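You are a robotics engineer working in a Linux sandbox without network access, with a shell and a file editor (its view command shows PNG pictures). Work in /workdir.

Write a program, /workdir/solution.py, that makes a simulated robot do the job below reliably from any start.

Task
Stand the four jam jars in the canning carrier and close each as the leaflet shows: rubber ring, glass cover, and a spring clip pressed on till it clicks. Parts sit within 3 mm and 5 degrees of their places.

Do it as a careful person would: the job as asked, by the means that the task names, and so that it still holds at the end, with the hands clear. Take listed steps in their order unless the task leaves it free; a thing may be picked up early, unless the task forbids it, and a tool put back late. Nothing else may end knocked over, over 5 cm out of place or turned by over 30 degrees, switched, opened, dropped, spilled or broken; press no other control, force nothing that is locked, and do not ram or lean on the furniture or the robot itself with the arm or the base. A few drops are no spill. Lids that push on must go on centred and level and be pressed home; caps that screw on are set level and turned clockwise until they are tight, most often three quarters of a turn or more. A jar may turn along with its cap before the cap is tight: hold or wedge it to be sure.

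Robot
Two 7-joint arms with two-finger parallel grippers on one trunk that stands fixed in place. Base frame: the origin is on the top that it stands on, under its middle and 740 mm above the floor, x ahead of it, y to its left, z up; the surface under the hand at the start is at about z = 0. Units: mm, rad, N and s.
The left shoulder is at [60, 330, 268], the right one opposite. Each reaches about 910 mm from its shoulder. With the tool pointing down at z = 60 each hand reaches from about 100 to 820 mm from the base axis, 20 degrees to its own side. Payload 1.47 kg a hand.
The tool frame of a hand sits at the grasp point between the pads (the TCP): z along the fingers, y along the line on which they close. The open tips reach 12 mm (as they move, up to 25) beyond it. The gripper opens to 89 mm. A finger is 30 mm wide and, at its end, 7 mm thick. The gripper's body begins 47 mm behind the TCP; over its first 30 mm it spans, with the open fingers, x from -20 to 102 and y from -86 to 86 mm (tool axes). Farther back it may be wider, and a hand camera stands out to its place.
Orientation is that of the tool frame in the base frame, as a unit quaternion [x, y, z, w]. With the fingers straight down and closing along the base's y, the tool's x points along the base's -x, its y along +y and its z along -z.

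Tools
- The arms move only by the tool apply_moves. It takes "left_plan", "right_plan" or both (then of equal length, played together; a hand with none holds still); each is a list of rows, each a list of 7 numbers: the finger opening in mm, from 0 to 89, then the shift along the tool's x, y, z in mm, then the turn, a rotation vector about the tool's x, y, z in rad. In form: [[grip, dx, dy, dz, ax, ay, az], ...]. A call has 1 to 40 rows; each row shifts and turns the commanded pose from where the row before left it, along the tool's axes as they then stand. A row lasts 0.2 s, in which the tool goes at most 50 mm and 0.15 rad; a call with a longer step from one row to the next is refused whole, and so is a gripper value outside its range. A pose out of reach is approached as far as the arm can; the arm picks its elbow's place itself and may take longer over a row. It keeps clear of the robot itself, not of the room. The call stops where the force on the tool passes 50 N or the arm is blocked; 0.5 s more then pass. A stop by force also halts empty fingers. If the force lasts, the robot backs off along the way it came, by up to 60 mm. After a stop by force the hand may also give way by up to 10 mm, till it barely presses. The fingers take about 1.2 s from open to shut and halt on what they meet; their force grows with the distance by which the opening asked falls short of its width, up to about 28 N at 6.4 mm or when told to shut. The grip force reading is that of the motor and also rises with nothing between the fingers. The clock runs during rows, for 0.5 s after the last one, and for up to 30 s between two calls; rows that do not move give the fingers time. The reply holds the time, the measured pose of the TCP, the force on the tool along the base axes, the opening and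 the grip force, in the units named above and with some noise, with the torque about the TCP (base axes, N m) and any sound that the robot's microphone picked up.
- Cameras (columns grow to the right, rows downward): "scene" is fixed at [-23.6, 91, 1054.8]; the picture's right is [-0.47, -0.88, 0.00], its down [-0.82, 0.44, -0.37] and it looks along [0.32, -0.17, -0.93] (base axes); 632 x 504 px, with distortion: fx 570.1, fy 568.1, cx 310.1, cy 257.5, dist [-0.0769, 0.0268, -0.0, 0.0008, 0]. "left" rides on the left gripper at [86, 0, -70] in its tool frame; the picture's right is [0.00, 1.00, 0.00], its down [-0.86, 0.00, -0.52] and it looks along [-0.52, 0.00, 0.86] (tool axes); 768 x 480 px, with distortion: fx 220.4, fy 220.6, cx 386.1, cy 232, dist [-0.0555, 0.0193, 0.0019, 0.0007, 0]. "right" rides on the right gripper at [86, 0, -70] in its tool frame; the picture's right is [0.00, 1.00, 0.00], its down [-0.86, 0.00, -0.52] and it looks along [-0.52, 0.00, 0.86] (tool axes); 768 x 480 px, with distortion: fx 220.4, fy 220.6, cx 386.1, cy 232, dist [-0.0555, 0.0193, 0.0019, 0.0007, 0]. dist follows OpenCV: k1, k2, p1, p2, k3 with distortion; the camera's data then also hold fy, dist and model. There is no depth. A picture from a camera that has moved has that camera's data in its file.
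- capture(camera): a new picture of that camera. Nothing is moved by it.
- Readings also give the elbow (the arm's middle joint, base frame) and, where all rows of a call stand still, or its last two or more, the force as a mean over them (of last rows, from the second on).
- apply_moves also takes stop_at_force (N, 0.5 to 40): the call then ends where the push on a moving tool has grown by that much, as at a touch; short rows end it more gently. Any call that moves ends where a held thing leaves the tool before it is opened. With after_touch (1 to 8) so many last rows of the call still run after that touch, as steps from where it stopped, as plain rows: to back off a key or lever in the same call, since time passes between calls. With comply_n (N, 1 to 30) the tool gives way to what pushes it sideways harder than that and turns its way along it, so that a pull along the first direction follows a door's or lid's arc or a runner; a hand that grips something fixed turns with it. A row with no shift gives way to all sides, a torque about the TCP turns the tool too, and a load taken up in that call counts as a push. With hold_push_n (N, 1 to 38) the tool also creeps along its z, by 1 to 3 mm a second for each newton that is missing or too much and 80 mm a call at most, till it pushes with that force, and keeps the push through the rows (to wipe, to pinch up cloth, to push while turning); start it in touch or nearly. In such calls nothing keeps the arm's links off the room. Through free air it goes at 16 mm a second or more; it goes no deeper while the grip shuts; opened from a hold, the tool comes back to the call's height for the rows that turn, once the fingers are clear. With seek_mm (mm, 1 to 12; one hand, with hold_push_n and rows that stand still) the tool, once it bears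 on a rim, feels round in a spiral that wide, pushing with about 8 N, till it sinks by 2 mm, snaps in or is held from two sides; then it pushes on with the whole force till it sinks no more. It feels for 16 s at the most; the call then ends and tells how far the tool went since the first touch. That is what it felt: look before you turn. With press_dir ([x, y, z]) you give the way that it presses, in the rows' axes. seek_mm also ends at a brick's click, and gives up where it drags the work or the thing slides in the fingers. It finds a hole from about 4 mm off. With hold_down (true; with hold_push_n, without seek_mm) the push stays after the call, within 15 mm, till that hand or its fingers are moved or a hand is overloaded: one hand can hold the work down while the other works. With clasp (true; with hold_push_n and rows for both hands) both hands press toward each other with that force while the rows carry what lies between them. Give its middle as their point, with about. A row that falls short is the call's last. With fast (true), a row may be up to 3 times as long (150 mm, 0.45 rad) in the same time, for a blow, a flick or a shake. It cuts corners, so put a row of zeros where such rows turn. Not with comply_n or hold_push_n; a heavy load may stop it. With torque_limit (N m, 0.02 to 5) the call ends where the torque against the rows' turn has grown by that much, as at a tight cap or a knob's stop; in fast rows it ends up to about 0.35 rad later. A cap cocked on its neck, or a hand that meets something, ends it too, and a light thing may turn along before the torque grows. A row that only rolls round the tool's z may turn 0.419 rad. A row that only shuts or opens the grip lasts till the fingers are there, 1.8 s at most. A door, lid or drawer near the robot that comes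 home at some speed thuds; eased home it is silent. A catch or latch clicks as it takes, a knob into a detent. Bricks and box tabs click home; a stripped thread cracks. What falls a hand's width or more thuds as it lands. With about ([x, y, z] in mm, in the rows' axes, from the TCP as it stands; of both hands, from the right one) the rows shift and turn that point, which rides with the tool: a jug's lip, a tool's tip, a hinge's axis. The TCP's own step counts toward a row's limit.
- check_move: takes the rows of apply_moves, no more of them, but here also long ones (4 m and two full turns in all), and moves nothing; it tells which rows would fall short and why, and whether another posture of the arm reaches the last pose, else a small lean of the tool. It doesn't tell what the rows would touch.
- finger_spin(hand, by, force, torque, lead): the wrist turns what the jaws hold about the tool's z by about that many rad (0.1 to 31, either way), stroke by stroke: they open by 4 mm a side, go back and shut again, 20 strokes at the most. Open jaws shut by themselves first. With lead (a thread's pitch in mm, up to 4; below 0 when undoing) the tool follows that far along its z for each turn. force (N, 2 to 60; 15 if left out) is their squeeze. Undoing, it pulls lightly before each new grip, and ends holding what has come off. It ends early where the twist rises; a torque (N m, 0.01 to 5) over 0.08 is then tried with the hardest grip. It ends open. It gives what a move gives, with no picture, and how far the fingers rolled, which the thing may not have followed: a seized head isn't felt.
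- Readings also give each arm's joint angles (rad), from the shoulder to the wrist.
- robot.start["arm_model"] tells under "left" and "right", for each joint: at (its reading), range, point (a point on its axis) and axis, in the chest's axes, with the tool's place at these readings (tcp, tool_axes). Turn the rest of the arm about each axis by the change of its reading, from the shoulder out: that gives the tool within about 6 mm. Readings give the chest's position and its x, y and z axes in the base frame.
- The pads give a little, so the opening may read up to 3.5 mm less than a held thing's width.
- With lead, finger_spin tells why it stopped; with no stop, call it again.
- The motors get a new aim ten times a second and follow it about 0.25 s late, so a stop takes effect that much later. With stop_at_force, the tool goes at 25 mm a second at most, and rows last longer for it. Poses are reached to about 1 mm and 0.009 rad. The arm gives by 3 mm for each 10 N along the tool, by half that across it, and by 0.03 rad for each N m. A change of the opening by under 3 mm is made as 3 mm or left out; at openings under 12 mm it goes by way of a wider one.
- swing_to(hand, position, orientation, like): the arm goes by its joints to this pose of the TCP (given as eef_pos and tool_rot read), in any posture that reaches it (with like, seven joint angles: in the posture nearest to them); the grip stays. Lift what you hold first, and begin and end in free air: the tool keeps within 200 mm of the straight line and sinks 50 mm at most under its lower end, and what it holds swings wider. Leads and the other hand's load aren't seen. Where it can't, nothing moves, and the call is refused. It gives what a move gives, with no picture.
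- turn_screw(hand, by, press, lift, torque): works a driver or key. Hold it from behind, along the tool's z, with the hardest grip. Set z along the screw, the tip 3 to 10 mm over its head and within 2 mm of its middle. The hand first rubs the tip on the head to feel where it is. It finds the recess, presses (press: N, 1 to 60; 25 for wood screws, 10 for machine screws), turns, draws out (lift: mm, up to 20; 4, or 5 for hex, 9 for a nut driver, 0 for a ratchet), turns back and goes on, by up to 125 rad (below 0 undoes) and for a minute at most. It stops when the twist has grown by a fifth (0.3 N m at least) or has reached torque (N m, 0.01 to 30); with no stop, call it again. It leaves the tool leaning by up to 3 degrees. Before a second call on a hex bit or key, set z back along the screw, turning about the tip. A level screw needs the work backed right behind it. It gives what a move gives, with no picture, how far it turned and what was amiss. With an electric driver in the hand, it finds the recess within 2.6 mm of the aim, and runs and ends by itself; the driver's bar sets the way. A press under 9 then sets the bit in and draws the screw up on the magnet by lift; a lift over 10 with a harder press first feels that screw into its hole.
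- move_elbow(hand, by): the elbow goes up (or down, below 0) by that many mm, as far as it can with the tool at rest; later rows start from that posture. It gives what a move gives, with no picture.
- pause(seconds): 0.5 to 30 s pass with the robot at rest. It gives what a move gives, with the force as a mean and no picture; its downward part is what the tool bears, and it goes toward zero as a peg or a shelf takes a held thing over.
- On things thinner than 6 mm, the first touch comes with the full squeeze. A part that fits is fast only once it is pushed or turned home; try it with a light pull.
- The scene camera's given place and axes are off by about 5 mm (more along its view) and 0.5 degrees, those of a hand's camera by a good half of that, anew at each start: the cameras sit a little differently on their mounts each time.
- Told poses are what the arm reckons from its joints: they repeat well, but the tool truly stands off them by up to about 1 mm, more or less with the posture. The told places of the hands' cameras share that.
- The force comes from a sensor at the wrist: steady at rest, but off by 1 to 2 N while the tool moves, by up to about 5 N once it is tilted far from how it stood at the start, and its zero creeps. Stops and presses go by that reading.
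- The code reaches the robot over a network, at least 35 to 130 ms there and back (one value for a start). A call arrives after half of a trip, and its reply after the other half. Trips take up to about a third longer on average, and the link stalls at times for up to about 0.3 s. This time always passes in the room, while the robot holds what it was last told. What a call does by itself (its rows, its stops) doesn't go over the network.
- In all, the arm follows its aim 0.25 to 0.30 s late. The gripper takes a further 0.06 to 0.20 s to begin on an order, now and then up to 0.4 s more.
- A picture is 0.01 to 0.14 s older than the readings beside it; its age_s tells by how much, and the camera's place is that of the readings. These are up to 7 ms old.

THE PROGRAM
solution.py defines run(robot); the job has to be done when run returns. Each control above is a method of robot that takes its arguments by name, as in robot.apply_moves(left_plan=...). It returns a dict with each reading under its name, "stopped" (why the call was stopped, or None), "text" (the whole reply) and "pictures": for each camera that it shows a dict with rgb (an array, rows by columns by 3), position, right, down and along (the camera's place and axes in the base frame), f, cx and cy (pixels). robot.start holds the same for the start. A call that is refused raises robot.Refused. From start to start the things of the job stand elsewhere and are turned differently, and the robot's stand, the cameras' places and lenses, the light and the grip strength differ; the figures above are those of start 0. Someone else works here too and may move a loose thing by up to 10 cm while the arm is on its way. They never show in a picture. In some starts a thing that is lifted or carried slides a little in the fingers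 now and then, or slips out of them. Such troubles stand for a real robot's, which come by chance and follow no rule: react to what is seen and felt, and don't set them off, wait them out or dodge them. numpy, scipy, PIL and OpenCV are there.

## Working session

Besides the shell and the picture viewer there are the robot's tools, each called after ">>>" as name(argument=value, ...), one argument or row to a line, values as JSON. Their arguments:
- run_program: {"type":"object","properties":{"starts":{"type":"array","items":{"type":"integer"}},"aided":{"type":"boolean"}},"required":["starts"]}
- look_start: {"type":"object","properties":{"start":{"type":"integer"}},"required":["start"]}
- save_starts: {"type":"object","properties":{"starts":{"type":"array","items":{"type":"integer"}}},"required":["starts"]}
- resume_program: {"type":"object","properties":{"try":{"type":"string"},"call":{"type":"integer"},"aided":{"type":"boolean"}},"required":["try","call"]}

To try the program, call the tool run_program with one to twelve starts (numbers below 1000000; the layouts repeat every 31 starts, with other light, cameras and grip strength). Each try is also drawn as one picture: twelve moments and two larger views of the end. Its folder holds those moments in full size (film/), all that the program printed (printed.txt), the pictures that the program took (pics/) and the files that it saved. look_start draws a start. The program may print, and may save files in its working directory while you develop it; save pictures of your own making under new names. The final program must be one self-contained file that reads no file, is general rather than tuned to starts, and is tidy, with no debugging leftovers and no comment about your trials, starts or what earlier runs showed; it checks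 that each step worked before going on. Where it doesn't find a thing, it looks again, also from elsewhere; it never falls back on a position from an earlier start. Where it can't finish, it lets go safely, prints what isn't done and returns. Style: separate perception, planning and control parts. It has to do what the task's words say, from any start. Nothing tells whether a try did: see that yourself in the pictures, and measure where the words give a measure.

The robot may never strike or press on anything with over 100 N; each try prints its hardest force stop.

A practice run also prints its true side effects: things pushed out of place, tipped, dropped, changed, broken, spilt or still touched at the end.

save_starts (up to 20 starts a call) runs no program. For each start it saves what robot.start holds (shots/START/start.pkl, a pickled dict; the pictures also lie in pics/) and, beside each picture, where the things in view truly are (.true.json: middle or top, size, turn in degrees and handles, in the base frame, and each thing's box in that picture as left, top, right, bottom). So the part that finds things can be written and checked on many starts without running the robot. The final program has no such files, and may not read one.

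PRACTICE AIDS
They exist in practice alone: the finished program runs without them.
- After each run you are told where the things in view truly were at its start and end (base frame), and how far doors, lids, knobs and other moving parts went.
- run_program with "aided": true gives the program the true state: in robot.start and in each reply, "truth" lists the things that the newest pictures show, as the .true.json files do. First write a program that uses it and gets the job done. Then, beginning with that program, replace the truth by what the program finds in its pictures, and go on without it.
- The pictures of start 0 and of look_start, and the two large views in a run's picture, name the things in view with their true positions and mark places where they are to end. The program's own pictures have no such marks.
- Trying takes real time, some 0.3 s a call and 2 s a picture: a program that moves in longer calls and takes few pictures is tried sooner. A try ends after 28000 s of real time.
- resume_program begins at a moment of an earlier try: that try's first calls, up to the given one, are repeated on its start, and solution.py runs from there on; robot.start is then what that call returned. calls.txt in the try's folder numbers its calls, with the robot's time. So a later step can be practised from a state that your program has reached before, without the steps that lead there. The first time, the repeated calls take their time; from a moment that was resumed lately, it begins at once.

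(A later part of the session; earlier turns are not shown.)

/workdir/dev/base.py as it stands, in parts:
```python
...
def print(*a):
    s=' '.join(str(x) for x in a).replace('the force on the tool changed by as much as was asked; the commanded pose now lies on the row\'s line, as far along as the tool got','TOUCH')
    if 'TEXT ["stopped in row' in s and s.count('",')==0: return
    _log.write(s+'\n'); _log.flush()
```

```bash
cd /workdir && cat > /tmp/t33.py <<'EOF'
import glob,re,numpy as np
np.set_printoptions(precision=2,suppress=True)
E={}
for d in sorted(glob.glob('/workdir/runs/02[4-9]*')+glob.glob('/workdir/runs/03[013]*')):
    try: L=open(d+'/log.txt').read().split('\n')
    except: continue
    A=[]
    for l in L:
        m=re.match(r'\s+aim (\[.*?\])',l)
        if m: A.append(eval(m[1]))
        if l.startswith('HIGH') and len(A)>6: E.setdefault(l.split()[1],[]).append(A[-6]+A[-1])
for k,v in E.items(): v=np.array(v); print(k,len(v),v.mean(0),v.std(0))
EOF
python3 /tmp/t33.py; python3 dev/t_bias.py '02[5-7]*'; grep -n -m1 -A75 "MOVE .* cover" runs/027_start150/log.txt | cut -c1-150
```

```text
jar 304 [-0.09  0.05 -0.14  0.15 -0.1   1.33] [0.54 0.49 0.55 0.58 0.58 0.64]
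ring 543 [ 0.1  -0.02  0.16  0.25 -0.06  0.97] [0.48 0.42 0.57 0.47 0.49 0.65]
cover 117 [ 0.02 -0.02  0.13  0.09  0.01  1.44] [0.32 0.39 0.4  0.38 0.44 0.55]
clip 225 [-0.02  0.01  0.02  0.26  0.09  1.34] [0.42 0.44 0.5  0.43 0.49 0.62]
            nominal  | to jar | hand err | support err | hand-support | after-support | nudges
('cover', 0) 64
   mean [ 0.66  0.21  0.16  0.11 -0.03  0.28  0.48  0.11 -0.52  0.17  0.01  0.06  1.  ]
   std  [1.3  1.09 0.69 0.73 0.71 0.76 0.94 0.82 0.78 0.64 0.95 0.73 0.  ]
('cover', 15) 4
   mean [-1.23  0.9  -0.73  0.85 -0.69  0.21 -0.35 -0.26 -0.34  0.46  0.27 -0.34  1.  ]
   std  [1.22 0.96 0.67 0.74 0.43 0.55 0.54 0.35 0.52 0.54 0.16 0.5  0.  ]
('jar', 0) 91
   mean [-0.1  -0.11  0.    0.    0.35  0.14  0.39 -0.01 -0.04  0.15  0.03 -0.01  1.12]
   std  [0.96 0.8  0.   0.   0.78 0.65 0.77 0.71 0.59 0.56 0.81 0.71 0.44]
('jar', 15) 3
   mean [-0.85 -0.36  0.    0.    0.66 -0.08 -0.31  0.41  0.97 -0.49  0.38 -0.45  2.33]
   std  [0.76 0.76 0.   0.   0.37 1.2  0.47 1.26 0.46 0.27 0.61 0.19 1.89]
('jar', 30) 2
   mean [-0.22  0.43  0.    0.    2.43 -1.58  0.57 -0.49  1.85 -1.09 -0.41 -0.08  1.  ]
   std  [0.53 0.35 0.   0.   0.19 0.75 0.35 0.49 0.54 0.26 0.49 0.02 0.  ]
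('ring', False) 61
   mean [-0.39  0.07 -0.46 -0.02  0.45  0.14 -0.2   0.04  0.65  0.1   0.94  0.07  1.77]
   std  [1.19 1.1  0.56 0.64 0.67 0.67 0.91 0.75 0.69 0.57 0.63 0.6  1.53]
('ring', True) 28
   mean [-1.   -0.35 -0.63 -0.17  0.61 -0.1   0.21  0.04  0.41 -0.14  0.56 -0.02  1.46]
   std  [1.48 1.11 1.12 0.52 0.71 0.83 0.78 0.6  0.7  0.56 0.71 0.5  0.82]
734:MOVE left cover [502.0, 219.0, 0.0] -> seat [313.0, 153.0, 76.0] tilt 0 w 55 cost 1.25 cpu 0.89
735-379 apply l [171.2, 91.2, 149.5] F [-0.1, 0.3, -0.5] w 71.6 0.1 t 458.8 1113   
736-380 swing l [501.4, 219.3, 83.8] F [0.1, 0.1, 0.0] w 71.6 0.1 t 462.0 1117 dq 0.02 q [0.23, 0.176, 0.014, 2.283, 0.0, 0.684, -0.017]  
737-381 apply l [501.2, 219.1, 83.9] F [0.2, 0.1, -0.1] w 71.6 0.1 t 463.0 1119   
738-382 capture left work
739-    see  cover s 0.28 d [-1.0, 0.2, 0.0] [0.0, -0.0] err [0.8, -0.4, 0.0]
740-383 apply l [500.6, 220.0, 39.8] F [0.1, -0.1, -0.2] w 71.6 0.0 t 465.6 1125   
741-      aim [-0.2, 0.4, -0.2] 0.13
742-384 capture left work
743-    see  cover s 0.3 d [-0.3, -0.6, 0.0] [0.0, -0.0] err [0.3, -0.9, 0.0]
744-385 apply l [500.5, 219.0, 25.3] F [0.3, 0.0, -0.1] w 71.6 0.1 t 467.9 1130   
745-      aim [0.2, -0.1, 0.8] 0.13
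746-386 capture left work
747-    see  cover s 0.31 d [0.3, 0.2, 0.0] [0.0, -0.0] err [0.6, -0.8, 0.0]
748-387 apply l [500.5, 219.1, 25.3] F [0.2, 0.2, 0.4] w 54.8 28.1 t 469.6 1135   
749-GRASP True 54.8
750-388 apply l [500.0, 218.8, 84.7] F [0.6, -0.1, -0.8] w 54.8 27.9 t 471.3 1140   
751-      aim [-0.3, -0.3, 0.2] 0.13
752-389 capture left work
753-    hand cover s 0.33 d [-0.6, 0.2, -0.6] [-0.0, -0.0] err [-0.8, -0.9, -1.1]
754-    wide cover s 0.34 d [-1.4, 0.6, -1.4] [-0.0, -0.0] err [-1.4, -0.4, -1.9]
755-    tip  cover s 0.33 d [-0.2, 0.1, -0.0] [-1.9, 0.0] err [-0.6, -1.1, -0.5]
756-390 swing l [311.9, 152.6, 161.1] F [0.4, -0.1, -0.7] w 54.8 27.7 t 473.2 1146 dq 0.01 q [0.604, -0.478, 0.007, 2.697, 0.007, 0.922, -0.745]  
757-391 apply l [312.7, 152.5, 161.1] F [0.3, -0.1, -0.7] w 54.8 28.1 t 474.2 1149   
758-392 capture left work
759-    hand cover s 0.32 d [0.2, 0.2, 0.0] [0.0, 0.0] err [-0.4, -0.5, -0.8]
760-    wide cover s 0.32 d [0.4, 0.3, 0.2] [0.0, 0.0] err [-0.2, -0.7, -0.6]
761-    tip  cover s 0.32 d [1.0, 0.2, 0.7] [-0.9, 0.0] err [-0.2, -1.2, -0.1]
762-    see  carrier s 0.39 d [1.0, 0.7, 0.0] [0.0, -0.0] err [0.9, -0.8, -0.5] yaw 0
763-    see  ring s 0.51 d [0.4, 0.2, 0.0] [0.0, 0.6] err [0.5, 0.3, -0.5] yaw -0
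764-393 apply l [312.8, 151.8, 119.4] F [0.1, 0.2, -0.8] w 54.8 28.1 t 477.0 1157   
765-      aim [-0.2, 0.0, 0.6] 0.4
766-394 capture left work
767-    hand cover s 0.37 d [0.2, 0.0, 0.1] [0.0, -0.0] err [-0.6, -0.2, -0.5]
768-    wide cover s 0.38 d [0.5, 0.0, 0.5] [0.0, -0.0] err [-0.5, -0.5, -0.2]
769-    tip  cover s 0.38 d [0.7, -0.0, 0.5] [-0.7, 0.0] err [-0.5, -0.7, -0.1]
770-    see  carrier s 0.41 d [-0.2, 0.1, 0.0] [0.0, -0.1] err [0.7, -0.6, -0.5] yaw 0
771-    see  ring s 0.54 d [-0.0, -0.1, 0.0] [0.0, -0.1] err [0.5, 0.2, -0.5] yaw -0
772-395 apply l [313.0, 151.7, 114.5] F [0.3, 0.1, -0.8] w 54.8 28.0 t 478.6 1162   
773-      aim [0.1, -0.3, 0.8] 0.27
774-396 apply l [312.5, 152.2, 109.3] F [0.4, 0.1, -0.8] w 54.8 27.8 t 479.4 1164   
775-      aim [-0.3, -0.3, 0.6] 0.2
776-397 apply l [312.5, 151.9, 107.9] F [0.5, 0.1, -0.5] w 54.8 28.1 t 480.2 1166   
777-      aim [-0.3, -0.6, 0.7] 0.2
778-398 apply l [312.6, 152.3, 106.7] F [0.4, 0.0, -0.7] w 54.8 27.7 t 481.0 1168   
779-      aim [-0.2, -0.2, 1.0] 0.2
780-399 apply l [312.6, 152.1, 105.0] F [0.2, -0.2, -0.7] w 54.8 28.4 t 481.8 1170   
781-      aim [-0.2, -0.4, 0.8] 0.2
782-400 apply l [312.3, 152.1, 103.6] F [0.2, -0.2, -0.8] w 54.8 28.5 t 482.6 1172   
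783-      aim [-0.5, -0.4, 0.9] 0.2
784-401 apply l [313.1, 152.4, 101.4] F [0.5, 0.8, -0.6] w 54.8 27.7 t 483.4 1175   
785-      aim [0.3, -0.1, 0.2] 0.2
786-402 apply l [313.1, 152.4, 101.4] F [-0.6, 1.1, 2.3] w 54.8 27.9 t 484.2 1181   
787-      aim [0.3, -0.1, 1.7] 0.2
788-HIGH cover -0.25
789-403 apply l [312.9, 152.3, 100.2] F [0.2, -0.1, -0.1] w 72.5 0.0 t 485.6 1186   
790-404 apply l [312.3, 153.0, 160.1] F [0.1, 0.0, -0.5] w 72.5 0.0 t 487.3 1189   
791-      aim [-0.5, 0.5, 0.4] 0.2
792-405 capture left work
793-    see  cover s 0.3 d [-2.3, -0.7, 0.0] [0.0, 0.0] err [-0.5, -2.4, 0.0]
794-PLACED cover [-2.3, -0.7] 0.0
795-MOVE left cover [175.0, 587.0, 0.0] -> seat [194.0, 126.0, 76.0] tilt 0 w 55 cost 1.62 cpu 0.62
796-406 apply l [312.5, 152.9, 160.0] F [0.3, 0.1, -0.3] w 72.5 0.0 t 489.1 1194   
797-407 swing l [347.3, 409.3, 121.2] F [0.5, 0.1, -0.2] w 72.5 0.0 t 490.9 1197 dq 0.01 q [-0.269, -0.429, -0.002, 2.789, 0.003, 0.782, -0.428]  
798-408 swing l [174.4, 586.4, 84.6] F [0.2, -0.2, -0.3] w 72.5 0.1 t 492.7 1201 dq 0.01 q [-1.155, -0.387, 0.007, 2.887, 0.003, 0.644, -0.105]  
799-409 apply l [174.6, 586.8, 85.2] F [0.1, 0.1, -0.2] w 72.5 0.1 t 493.7 1202   
800-410 capture left work
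801-    see  cover s 0.31 d [-1.0, 1.3, 0.0] [0.0, 0.0] err [0.0, -1.1, 0.0]
802-411 apply l [173.6, 586.7, 40.1] F [0.3, 0.0, -0.3] w 72.5 0.1 t 496.3 1208   
803-      aim [0.6, -0.2, 0.1] 0.11
804-412 capture left work
805-    see  cover s 0.33 d [0.5, 0.1, 0.0] [0.0, 0.0] err [0.2, -0.7, 0.0]
806-413 apply l [173.8, 586.4, 25.2] F [0.3, -0.2, -0.3] w 72.5 0.1 t 497.8 1212   
807-      aim [0.6, -0.9, 0.7] 0.11
808-414 capture left work
809-    see  cover s 0.33 d [-0.2, -0.1, 0.0] [0.0, 0.0] err [0.2, -1.0, 0.0]
```

```bash
cd /workdir; ls; wc -l src/*.py; cat src/g_job.py
```

```text
__pycache__
build.sh
dev
lg
ov
pics
runs
shots
solution.py
src
start0
truth.py
view
   122 src/a_geometry.py
   115 src/b_body.py
   173 src/c_parts.py
   194 src/d1_views.py
   112 src/d2_detect.py
   169 src/d3_outline.py
    74 src/d4_room.py
   174 src/d5_things.py
    76 src/d6_strays.py
   454 src/e_planning.py
   248 src/f_control.py
   413 src/g_job.py
  2324 total


# ======================================================================================
# The job
# ======================================================================================

# Where the left hand goes to look over the bench (x, y, z, turn); the right hand mirrors it.
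OVERVIEW = [(380, 90, 330, 175), (380, 290, 330, -150), (380, 290, 330, -90),
            (340, 300, 330, -35), (410, 190, 330, 15), (360, 60, 330, 30)]
CLOSER_LOOKS = [(220, 120, 220, -20), (330, 30, 220, -60), (520, 60, 220, 140), (600, 200, 220, -170),
                (520, 330, 220, -120), (430, 560, 220, -100), (260, 620, 220, -50), (260, 620, 220, 20)]
MOST_MOVES, MOST_TROUBLES, MOST_LOOKS, MOST_RESCUES = 40, 10, 5, 4  # for each kind of part
FARTHEST_FALL = 200
# How far a part may seem to sit from its place, in mm and degrees. A cover that is felt to be home is centred by the
# jar's neck, more exactly than glass can be measured.
GOOD_FIT, FAIR_FIT, COVER_FIT = (2.2, 3.5), (3.0, 5.0), (4.0, 5.0)


class Job:
    def __init__(self, robot):
        self.world = World()
        self.planner = Planner(robot.start, self.world)
        self.arms = {hand: Arm(robot, hand, self.planner) for hand in HANDS}
        self.misses = []  # spots at which a part was looked for in vain
        self.corrections = 0

    def arm(self, hand):
        """Gets the other arm out of the way, so that this one can work."""
        if self.planner.working != hand:
            self.park(other(hand))
            self.planner.working = hand
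        return self.arms[hand]

    def park(self, hand):
        arm = self.arms[hand]
        try:
            arm.travel(*self.planner.parking[hand])
        except Trouble:
            arm.rise(80)
            arm.travel(*self.planner.parking[hand])
        self.planner.rest(hand, arm.posture)

    def hands_in_turn(self):
        return sorted(HANDS, key=lambda hand: hand != self.planner.working)

    # ---- getting to know the bench

    def survey(self, stations):
        views = []
        for hand in self.hands_in_turn():
            arm, side = self.arm(hand), 1 if hand == "left" else -1
            arm.fingers(88)
            for x, y, z, turn in stations:
                poses = [shift(x + more, side * y, z) @ spin(side * turn) @ DOWNWARD for more in (0, 50, -50)]
                views.append(arm.look_from(np.array(poses)))
        return [view.past(self.world.load()) for view in views if view]

    def calibrate_cameras(self, carrier):
        """Calibrates both cameras on the carrier, which stands near the given pose; tells whether that worked."""
        self.world.carrier = Thing(CARRIER, carrier)
        for hand in self.hands_in_turn():
            for height, turns in ((160, (100, 0, -100)), (130, (-50, 50, 150))):
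                pose = calibrate(self.arm(hand).look_around(carrier[:2, 3], height, turns), carrier)
                if pose is not None:
                    carrier = self.world.carrier.pose = pose
                    break
            else:
                return False
        return True

    def get_bearings(self):
        for stations in (OVERVIEW, OVERVIEW + CLOSER_LOOKS, OVERVIEW):
            views = self.survey(stations)
            learn_bench_colour(views)
            self.world.room = find_backdrop(views) or self.world.room
            carrier = spot_carrier(views)
            if carrier is not None and self.calibrate_cameras(carrier):
                self.world.room = find_backdrop(views) or self.world.room
                if not self.find_loose_parts(views):
                    self.find_loose_parts(views + self.survey(CLOSER_LOOKS))
                return
        raise Trouble("the carrier was not found")

    def take_stock(self, views):
        """Finds all loose parts anew; a missing one is looked for in the carrier, then from other places."""
        for _ in range(MOST_RESCUES):
            if self.find_loose_parts(views, FARTHEST_FALL):
                return
            kind = self.world.step()
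            fallen = self.world.unseen(kind) and self.find_fallen(kind)
            if not (fallen and self.rescue(fallen)):
                break
            views = self.survey(OVERVIEW)
        self.find_loose_parts(views + self.survey(CLOSER_LOOKS))

    def is_new(self, part):
        """Whether a part that seems to be there has not been gone for in vain before; a single miss may be chance."""
        return sum(np.linalg.norm(part.middle - spot) < 20 for spot in self.misses) < 2

    def find_loose_parts(self, views, farthest=np.inf):
        """Looks for parts up to a distance from where things have been seen; tells whether all are accounted for."""
        world, chart = self.world, Chart(views, *BENCH)
        world.loose = [part for part in world.loose if part.stack is not None]
        for kind in STEPS:
            world.on_bench += [thing.middle for thing in world.things()]
            if world.unseen(kind):
                self.gather(chart, kind, farthest)
            if kind is RING and not world.rack:
                world.rack = [Thing(RACK, part.pose @ shift(z=-RACK_TOP)) for part in world.loose
                              if part.kind is RING and part.pose[2, 3] > RACK_TOP / 2]
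        world.on_bench += [thing.middle for thing in world.things()]
        return not any(map(world.unseen, STEPS))

    def gather(self, chart, kind, farthest):
        """Notes the loose parts of one kind; where the chart leaves a doubt, a hand goes and looks."""
        world, looked_at = self.world, []

        def is_plausible(part):
            taken = looked_at + [known.middle for known in world.loose if known.kind.name == kind.name]
            return (self.is_new(part) and self.planner.is_free(part) and world.remoteness(part.middle) < farthest
                    and all(np.linalg.norm(part.middle - spot) > 40 for spot in taken))

        for part, sure in find_parts(chart, kind.name, is_plausible, lambda part: world.remoteness(part.middle)):
            spot = part.middle
            if sure or (self.examine(self.arm(self.planner.hand_for(spot)), part) and is_plausible(part)):
                world.loose.append(part)
            else:
                looked_at.append(spot)
            if not world.unseen(kind) or len(looked_at) == MOST_LOOKS:
                return

    def examine(self, arm, part, views=()):
        """Looks at a part from several sides, and notes how it lies; tells whether it is there at all."""
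        views = [*views, *arm.look_around(part.middle, part.pose[2, 3] + part.kind.top + 120, (70, 0, -70))]
        found = identify(views, part) if views else None
        if found:
            (part.kind, part.pose), part.examined = found, True
        else:
            self.misses += [part.middle] * (2 if views else 1)
        return bool(found)

    # ---- taking a part

    def sight(self, arm, part, expected, again=False):
        """Measures a part that the hand is going for; one that lies otherwise than expected calls for a new plan."""
        view = arm.look()
        pose = (refine if again and part.examined else measure)([view], part.kind, expected)
        if pose is None or (apart(pose, expected) > 4.5 and not part.examined):
            arm.rise(np.clip(140 - arm.aim[2, 3], 0, 80))
            if not part.examined and self.examine(arm, part, [view]):
                raise Replan(f"a {part.kind.name} is not quite where it was seen")
            self.misses += [part.middle] * part.examined
            raise Trouble(f"a {part.kind.name} is not where it was seen")
        if part.kind is COVER and is_upturned(view, pose):
            part.kind, part.pose = UPTURNED_COVER, pose
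            raise Replan("a cover lies upside down")
        return pose

    def pick(self, arm, visit, grip):
        part, pose = visit.target, visit.pose
        arm.fingers(grip.opening)
        arm.travel(visit.hover, visit.posture)
        if part.stack is None:  # a part in the carrier has just been measured from several sides
            pose = self.sight(arm, part, pose)
            arm.descend(shift(z=part.kind.top - grip.floor + 6) @ pose @ grip.hold)
            pose = self.sight(arm, part, pose, again=True)
        over_ring = 2 * (part.kind is COVER and part.stack is not None)
        arm.descend(shift(z=over_ring) @ pose @ grip.hold)
        view = arm.look()
        part.pose = refine([view], part.kind, pose, reach=2, turn=3)
        # The pads centre the part and square it up between them; along them it stays where it is.
        x, _, z, _ = (inv(view.tool) @ part.pose @ grip.hold)[:, 3]
        if not arm.grasp(part.kind, grip, grip.hold @ shift(-x, 0, -z)):
            self.misses.append(part.middle)
            raise Trouble(f"the fingers missed a {part.kind.name}")
        self.world.loose.remove(part)
        arm.rise(part.kind.hover)
        self.check_hold(arm)

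    def check_hold(self, arm):
        """Notes how the part sits in the hand, and gives the view past it."""
        view = arm.look()
        pose = measure_in_hand(view, arm.kind, view.tool @ inv(arm.hold))
        if pose is not None:
            arm.hold = inv(pose) @ view.tool
        return view.past(placed_balls(view.tool @ inv(arm.hold), arm.kind.bulk))

    # ---- putting it down

    def sight_seat(self, views, place):
        """Measures the carrier and what the part is to go on, and gives the part's place as seen from here."""
        past_load = [view.past(self.world.load()) for view in views]
        for thing, seeing in zip([self.world.carrier, *place.stack[-1:]], (past_load, views)):
            pose = measure(seeing, thing.kind, thing.pose, 5, 3)
            if pose is None:
                if thing in place.stack:
                    place.stack.pop()
                raise Trouble(f"the {thing.kind.name} is not where it was seen")
            thing.pose = pose
        return self.world.seat(place.stack, place.kind).pose

    def put_in_place(self, arm, visit, grip):
        place, kind, views = visit.target, arm.kind, []
        turn = inv(place.pose) @ visit.pose
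        for height in (kind.rim + 13, kind.rim + 8):
            views.append(self.check_hold(arm))
            seat = self.sight_seat(views, place)
            arm.descend(shift(z=height) @ seat @ turn @ arm.hold)
        if not arm.feel_home(seat @ turn @ arm.hold):
            raise Trouble(f"a {kind.name} did not go home in its place")
        arm.release(grip.opening, kind.hover)
        if kind is CLIP:
            place.stack.append(Thing(kind, seat, stack=place.stack))
        else:
            self.inspect(arm, replace(place, pose=seat))

    def inspect(self, arm, place):
        """Measures a part that has been let go in its place; one that sits badly is noted as still loose."""
        kind, views = place.kind, [arm.look()]
        limits = COVER_FIT if kind is COVER else GOOD_FIT if self.corrections < 4 else FAIR_FIT
        for turns in ((), (70, -70)):
            views += arm.look_around(place.middle, 190, turns)
            pose = measure(views, kind, place.pose, reach=8, turn=15)
            if pose is not None and np.less(misfit(pose, place.pose), limits).all():
                place.stack.append(Thing(kind, pose, stack=place.stack))
                return
        if pose is None:
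            raise Trouble(f"a {kind.name} is not in its place")
        self.note_misplaced(place, pose, views)
        self.corrections += 1

    def note_misplaced(self, place, pose, views):
        self.world.loose.append(replace(place, pose=measure_perched(views, pose) if place.kind is RING else pose))

    def put_on_bench(self, arm, visit, grip):
        kind = visit.target.kind
        self.check_hold(arm)
        goal = visit.pose @ grip.let_go @ arm.hold
        arm.descend(shift(z=7) @ goal)
        arm.set_down(goal, grip.beyond)
        arm.release(grip.opening, kind.hover)
        self.world.loose.append(replace(visit.target, pose=refine([arm.look()], kind, visit.pose), cost=0))

    # ---- getting out of trouble

    def free_hand(self, move):
        """Gets the working hand clear; tells whether it held a part and could put that down on the bench."""
        arm = self.arms[self.planner.working]
        if arm.kind:
            try:
                visit = self.planner.way_back(move)
                arm.rise(np.clip(max(move.pick.hover[2, 3], move.place.hover[2, 3]) - arm.aim[2, 3], 0, arm.kind.hover))
                arm.travel(visit.hover, visit.posture)
                self.put_on_bench(arm, visit, replace(move.grip, let_go=np.eye(4)))
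                return True
            except Trouble:
                arm.put_down_here()
        arm.release(max(arm.opening, move.grip.opening), np.clip(150 - arm.aim[2, 3], 0, 110))
        return False

    def check_carrier(self, arm, overview):
        """Measures the carrier anew, also if it has been moved."""
        for guess in (self.world.carrier.pose, spot_carrier(overview)):
            if guess is not None:
                guess = shift(*guess[:3, 3]) @ spin(heading(self.world.carrier.pose))
                views = arm.look_around(guess[:2, 3], 190, (70, -70))
                pose = locate_carrier([view.past(self.world.load()) for view in views], guess)
                if pose is not None:
                    self.world.move_carrier(pose)
                    return

    def search_places(self, arm, kind):
        """Looks whether a part has got to one of the open places; it is then taken up again and put there properly."""
        self.world.loose = [part for part in self.world.loose if part.stack is None]
        for place in self.world.open_places(kind):
            views = arm.look_around(place.middle, 190, (-70, 0, 70))
            pose = find_in_place(views, place)
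            if pose is not None and self.is_new(place):
                self.note_misplaced(place, pose, views)

    def find_fallen(self, kind):
        """A part of this kind that has fallen into the carrier or against it, or None."""
        carrier = self.world.carrier
        arm = self.arm(self.planner.hand_for(carrier.middle))
        views = [view.past(self.world.load()) for side in range(0, 360, 90) if kind in WIRES
                 for view in arm.look_around((carrier.pose @ spin(side) @ shift(55))[:2, 3], 175, (70, -70))]
        return find_stray(views, kind, self.world) if views else None

    def rescue(self, part):
        """Tries to get a part that no usual grip can take on to the open bench; tells whether there was a way."""
        kind, pose, move = part.kind, part.pose, self.planner.rescue(part)
        if move is None:
            return False
        arm, grip, opening = self.arm(move.hand), move.grip, move.grip.opening
        with contextlib.suppress(Trouble):
            arm.fingers(opening)
            arm.travel(move.pick.hover, move.pick.posture)
            for tool in (move.pick.hover @ shift(z=-35), pose @ grip.hold @ shift(z=-35), pose @ grip.hold):
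                arm.descend(tool)
            if arm.grasp(kind, grip, grip.hold) and not arm.glide(move.pick.hover, 5, touch=10):
                arm.travel(move.place.hover, move.place.posture)
                arm.put_down_here()
                opening = max(opening, 50)
        self.planner.shun(move.hand, move.pick.hover)
        arm.release(opening, 0)
        arm.glide(arm.aim @ shift(z=-35))
        arm.rise(max(0, 150 - arm.aim[2, 3]))
        return True

    def dislodge(self, kind):
        """Rescues the parts for which there is no move; one that is out of reach altogether may be no part at all."""
        for part in [part for part in self.world.loose if part.kind.name == kind.name]:
            self.world.loose.remove(part)
            if not (kind in PINCHES and self.rescue(Thing(kind, part.pose @ AS_IT_STANDS.get(part.kind, np.eye(4))))):
                self.misses += [part.middle] * 2

    def recover(self, move):
        """Looks at everything anew; at the carrier too if the hand had got as far as that."""
        at_carrier = apart(self.arms[self.planner.working].pose, self.world.carrier.pose) < 150
        put_back = self.free_hand(move)
        views = self.survey(OVERVIEW)
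        if at_carrier:
            kind = self.world.step()
            self.check_carrier(self.arm(move.hand), views)
            if not put_back or kind.name != move.pick.target.kind.name:
                self.search_places(self.arm(move.hand), kind)
        self.take_stock(views)

    # ---- the steps

    def next_move(self, kind):
        move = None if any(self.world.stacks) else self.planner.early_move()
        for attempt in range(4):
            if attempt > 1:
                self.dislodge(kind)
            if attempt:
                self.planner.shunned.clear()
                self.take_stock(self.survey(OVERVIEW))
            move = move or self.planner.next_move(*self.world.work_for(kind))
            if move:
                return move
        raise Trouble(f"no {kind.name} was found that can be brought to its place")

    def carry_out(self, move):
        arm = self.arm(move.hand)
        if not self.planner.can_carry(move):
            raise Replan("there is no free way for the part")
        self.pick(arm, move.pick, move.grip)
        arm.travel(move.place.hover, move.place.posture)
        put = self.put_on_bench if move.place.target.stack is None else self.put_in_place
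        put(arm, move.place, move.grip)
        self.planner.shunned.clear()

    def fill(self, kind):
        """Puts a part of this kind in each of the four places; an earlier part that has come off is put back first."""
        troubles, self.misses = 0, []
        for _ in range(MOST_MOVES):
            move = self.next_move(self.world.step())
            try:
                self.carry_out(move)
            except Replan:
                self.free_hand(move)
            except Trouble:
                troubles += 1
                self.recover(move)
                if troubles == MOST_TROUBLES:
                    raise
            if not self.world.missing(kind):
                return
        raise Trouble(f"the {kind.name}s took too many moves")

    def true_up(self):
        """Pressing on the clips may have jolted a ring round; its jar is then turned half of that back, by its clip."""
        world = self.world
        views = self.arm(self.planner.working).look_around(world.carrier.middle, 175, (100, 30, -30, -100))
        for stack in world.stacks:
            _, ring, _, clip = stack
            place = world.seat(stack, RING).pose
            askew = wrap(heading(measure_tab(views, ring.pose)) - heading(place))
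            move = abs(askew) > FAIR_FIT[1] - 2 and cheapest(self.planner.moves([clip], [clip]))
            if move:
                arm = self.arm(move.hand)
                arm.fingers(move.grip.opening)
                arm.travel(move.pick.hover, move.pick.posture)
                arm.descend(shift(z=0.5) @ move.pick.pose @ move.grip.hold)
                arm.fingers(move.grip.width - 5)
                arm.glide(arm.aim @ spin(np.clip(askew / 2, -3.5, 3.5)))
                arm.release(move.grip.opening, CLIP.hover)

    def work(self):
        self.get_bearings()
        for kind in STEPS:
            if kind is RING:
                self.planner.choose_tab_turn()
            self.fill(kind)
        self.true_up()

    def withdraw(self):
        try:
            self.park(self.planner.working)
        except Trouble:
            self.arms[self.planner.working].rise(60)


def run(robot):
    job = Job(robot)
    try:
        job.work()
    except Trouble as trouble:
        missing = ", ".join(f"{job.world.missing(kind)} of the {kind.name}s"
                            for kind in STEPS if job.world.missing(kind))
        print(f"Not done, because {trouble}. Not in place: {missing or 'nothing'}.")
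    job.withdraw()
```

```bash
cd /workdir; cat src/d5_things.py
```

```text
# ---- putting the two together: things, found and measured

BENCH = (-110, -920), (920, 920)  # the corners of what the arms can reach
LEAST_FIT = {CARRIER: 0.08, JAR: 0.27, LYING_JAR: 0.24, RING: 0.3, COVER: 0.16, UPTURNED_COVER: 0.16,
             CLIP: 0.25, LYING_CLIP: 0.11, UPTURNED_CLIP: 0.25}
CLEAR_FIT = {JAR: 0.3, LYING_JAR: 0.28, RING: 0.35, COVER: 0.18, UPTURNED_COVER: 0.18,
             CLIP: 0.31, LYING_CLIP: 0.14, UPTURNED_CLIP: 0.31}  # when seen from several sides
# What tells a part in its place from what lies under it: spots on it, a colour, a percentile and its least value.
SIGNS = {
    JAR: (np.vstack([circle(6, 70, 8), circle(13, 70, 16)]), (1, -2, 1), 75, 0.33),
    RING: (circle(24.3, 2, 24), ORANGE, 50, 0.3),
    COVER: (np.vstack([circle(6, 12, 8), circle(13, 12, 16)]), GREEN, 75, 0.18),
    CLIP: (np.array([(x, y, 27.3 if abs(y) > 9 else 37) for x in (-3, 0, 3) for y in (-18, -15, -3, 0, 3, 15, 18)]),
           (1, -2, 1), 25, 0.03),
}


def outline_at(kind, pose):
    return (SEATED_OUTLINES if pose[2, 3] > kind.seat - 1 > 0 else OUTLINES)[kind]


def measure(views, kind, guess, reach=12, turn=20):
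    """The pose of a part that stands near the guess, or None."""
    pose, score = fit(views, outline_at(kind, guess), guess, (reach, reach, 0, 0, 0, turn * (kind.turns != ANY_TURN)))
    return pose if score > LEAST_FIT[kind] else None


def refine(views, kind, pose, **leeway):
    """The pose of a part as measured anew; the old one if the views show too little."""
    measured = measure(views, kind, pose, **leeway)
    return pose if measured is None else measured


def fit_astray(views, kind, guess):
    """The pose and fit of a part that may also lie on something or lean, if that fits clearly better."""
    outline, turn = outline_at(kind, guess), 20 * (kind.turns != ANY_TURN)
    best, best_score = fit(views, outline, guess, (15, 15, 0, 0, 0, turn))
    raised, _ = fit(views, outline, shift(z=3) @ best, (10, 10, 14, 0, 0, turn / 2))
    for tip in (0, 18):
        pose, score = fit(views, outline, raised, (3, 3, 3, tip, tip, turn / 4))
        if score > 1.15 * best_score and pose[2, 3] > -1.5:
            best, best_score = pose, score
    return best, best_score


def identify(views, part):
    """The kind and the pose of what lies about where a part was seen, whichever way up it is; or None."""
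    guesses = [(part.kind, part.pose)]
    if part.stack is None:
        chart = Chart(views, part.middle - 70, part.middle + 70)
        guesses += [(kind, turned_aright(views, kind, pose)) for kind, base, mark in MARKS
                    if kind.name == part.kind.name for pose, _ in chart.find(mark, 1, base)]
    guesses += [(kind, pose @ spin(180)) for kind, pose in guesses if kind is LYING_JAR]
    fits = sorted(((kind, *fit_astray(views, kind, guess)) for kind, guess in guesses), key=lambda found: -found[2])
    return next(((kind, turn_to_mouth(views, pose) if kind is LYING_JAR else pose)
                 for kind, pose, score in fits if score > CLEAR_FIT[kind]), None)


def nearest_views(views, pose, count=3):
    seeing = [view for view in views if view.sees(pose[None, :3, 3] + (0, 0, 10))[0]]
    return sorted(seeing, key=lambda view: np.linalg.norm(view.pose[:3, 3] - pose[:3, 3]))[:count]


def turn_to_tab(views, pose):
    """The pose of a ring, spun so that its tab points to -x."""
    turns = np.arange(0, 360, 3)
    tab = np.array([(x, y, 2) for x in (-30, -32, -34) for y in (-3, 0, 3)], float)
    spots = carry(np.array([pose @ spin(turn) for turn in turns]), tab)
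    redness = sum((lookup(view.log, view.project(spots)) @ np.float32(RING_MARK.colour)).mean(1) for view in views)
    return pose @ spin(turns[np.argmax(redness)])


def turn_to_mouth(views, pose):
    """The pose of a lying jar, turned so that its mouth points to +x; the jam tapers toward that end."""
    jam = carry(JAR_LAID, np.vstack([circle(24.2, 3.8), circle(24.2, 61), circle(14, 70)]))
    options = [pose @ spin(turn) @ shift(x) for turn in (0, 180) for x in range(-6, 7)]
    scores = np.zeros(len(options))
    for view in (view for view in views if view.sees(carry(pose, jam)).all()):
        hue = blur((view.log - view.camera.bench_colour) @ np.float32(JAM), 0.7)
        body = view.silhouette(carry(pose, jam)) > 0.5
        likeness = np.clip(hue / np.median(hue[body]), 0, 1) - 0.4
        scores += [(likeness * view.silhouette(carry(option, jam))).sum() / body.sum() for option in options]
    return options[scores.argmax()] if scores.any() else pose


def turned_aright(views, kind, pose):
    """The pose of a mark, turned as the part lies if the mark does not tell that well."""
    if kind is LYING_JAR:
        return fit(views, OUTLINES[kind], pose, (8, 8, 0, 0, 0, 45))[0]
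    return turn_to_tab(views, pose) if kind is RING else pose


def measure_perched(views, ring):
    """The pose of a ring that has been measured as lying level on its jar, but may lean with one side on the neck."""
    outline = SEATED_OUTLINES[RING]
    guess, _ = max((fit(views, outline, ring @ spin(side) @ dipped(0, 0, 11) @ spin(-side), (5, 5, 0, 0, 0, 0))
                    for side in range(0, 360, 60)), key=lambda found: found[1])
    leaning, _ = fit(views, outline, turn_to_tab(views, guess), (3, 3, 3, 8, 8, 8))
    return leaning if leaning[2, 2] < np.cos(np.radians(8)) else ring


def measure_tab(views, ring):
    """The pose of a ring under its cover, where little but its tab is left to go by."""
    return fit(views, SEATED_OUTLINES[RING], ring, (2, 2, 0, 0, 0, 12))[0]


def find_parts(chart, name, is_plausible, remoteness):
    """Yields what looks like loose parts of one name, the likeliest first, and whether each is beyond doubt."""
    found = [(contrast / mark.least, Thing(kind, pose), mark) for kind, base, mark in MARKS if kind.name == name
             for pose, contrast in chart.find(mark, 20, base)]
    doubtful = []
    for contrast, part, mark in sorted(found, key=lambda item: -item[0]):
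        views = nearest_views(chart.views, part.pose)
        if views and is_plausible(part):
            guess = turn_to_tab(views, part.pose) if part.kind is RING else part.pose
            turn = 20 * (part.kind.turns != ANY_TURN)
            part.pose, score = fit(views, OUTLINES[part.kind], guess, (12, 12, 0, 0, 0, turn))
            if score > mark.sure and all(np.linalg.norm(part.middle - rival.middle) > 40 for _, rival in doubtful):
                yield part, True
            else:
                doubtful.append((contrast * min(1.5, score / LEAST_FIT[part.kind]) / (400 + remoteness(part)), part))
    yield from ((part, False) for _, part in sorted(doubtful, key=lambda item: -item[0]) if is_plausible(part))


def find_in_place(views, place):
    """The pose of a part that is at a place in the carrier or near it, or None."""
    guess = turn_to_tab(views, place.pose) if place.kind is RING else place.pose
    pose = measure(views, place.kind, guess)
    if pose is None:
        return None
    spots, colour, percentile, least = SIGNS[place.kind]
    spots = carry(pose, spots)
    colours = [lookup(view.log, view.project(spots))[view.sees(spots)] - view.camera.bench_colour for view in views]
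    return pose if np.percentile(np.vstack(colours + [np.zeros(3)]) @ colour, percentile) > least else None


def is_upturned(view, cover):
    """Whether a cover on the bench shows its recess, whose far wall looks browner than its rim and its floor."""
    x, y, _ = carry(inv(cover), view.pose[None, :3, 3])[0]
    facing = cover @ spin(np.degrees(np.arctan2(y, x)))

    def blueness(radius, z):
        return lookup(view.log, view.project(carry(facing, circle(radius, z)[28:45]))) @ np.float32([-1, 0, 1])

    wall = np.min([blueness(21.3, z) for z in (9, 10, 11)], 0)
    return np.median(np.minimum(blueness(22.5, 12), blueness(12, 8)) - wall) > 0.055


def spot_carrier(views):
    """Where the carrier roughly stands, or None."""
    found = Chart(views, *BENCH).find(CARRIER_MARK, 1)
    return found[0][0] if found else None


def locate_carrier(views, guess):
    """The pose of the carrier within a finger's width of the guess, however it is turned, or None."""
    options = [fit(views, OUTLINES[CARRIER], holes @ spin(turn), (2, 2, 0, 0, 0, 2))
               for holes in (search_carrier(view, guess, 22, range(-30, 30)) for view in views)
               for turn in (0, 60, -60)]
    pose, score = max(options, key=lambda option: option[1], default=(None, 0))
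    return pose if score > LEAST_FIT[CARRIER] else None


def measure_in_hand(view, kind, guess):
    """The pose of a held part, or None. Only a clearly better fit is taken as a sign that it slid or tipped."""
    closing = np.abs(view.tool[:3, 1] @ guess[:3, :3]) > 0.7
    best, best_score = fit([view], OUTLINES[kind], guess, (2, 2, 2, 0, 0, 0))
    for slide, tip in ((10, 0), (7, 15)):
        pose, score = fit([view], OUTLINES[kind], guess, np.r_[np.where(closing, 2, slide), tip * closing])
        if score > 1.2 * best_score:
            best, best_score = pose, score
    return best if best_score > LEAST_FIT[kind] else None
```

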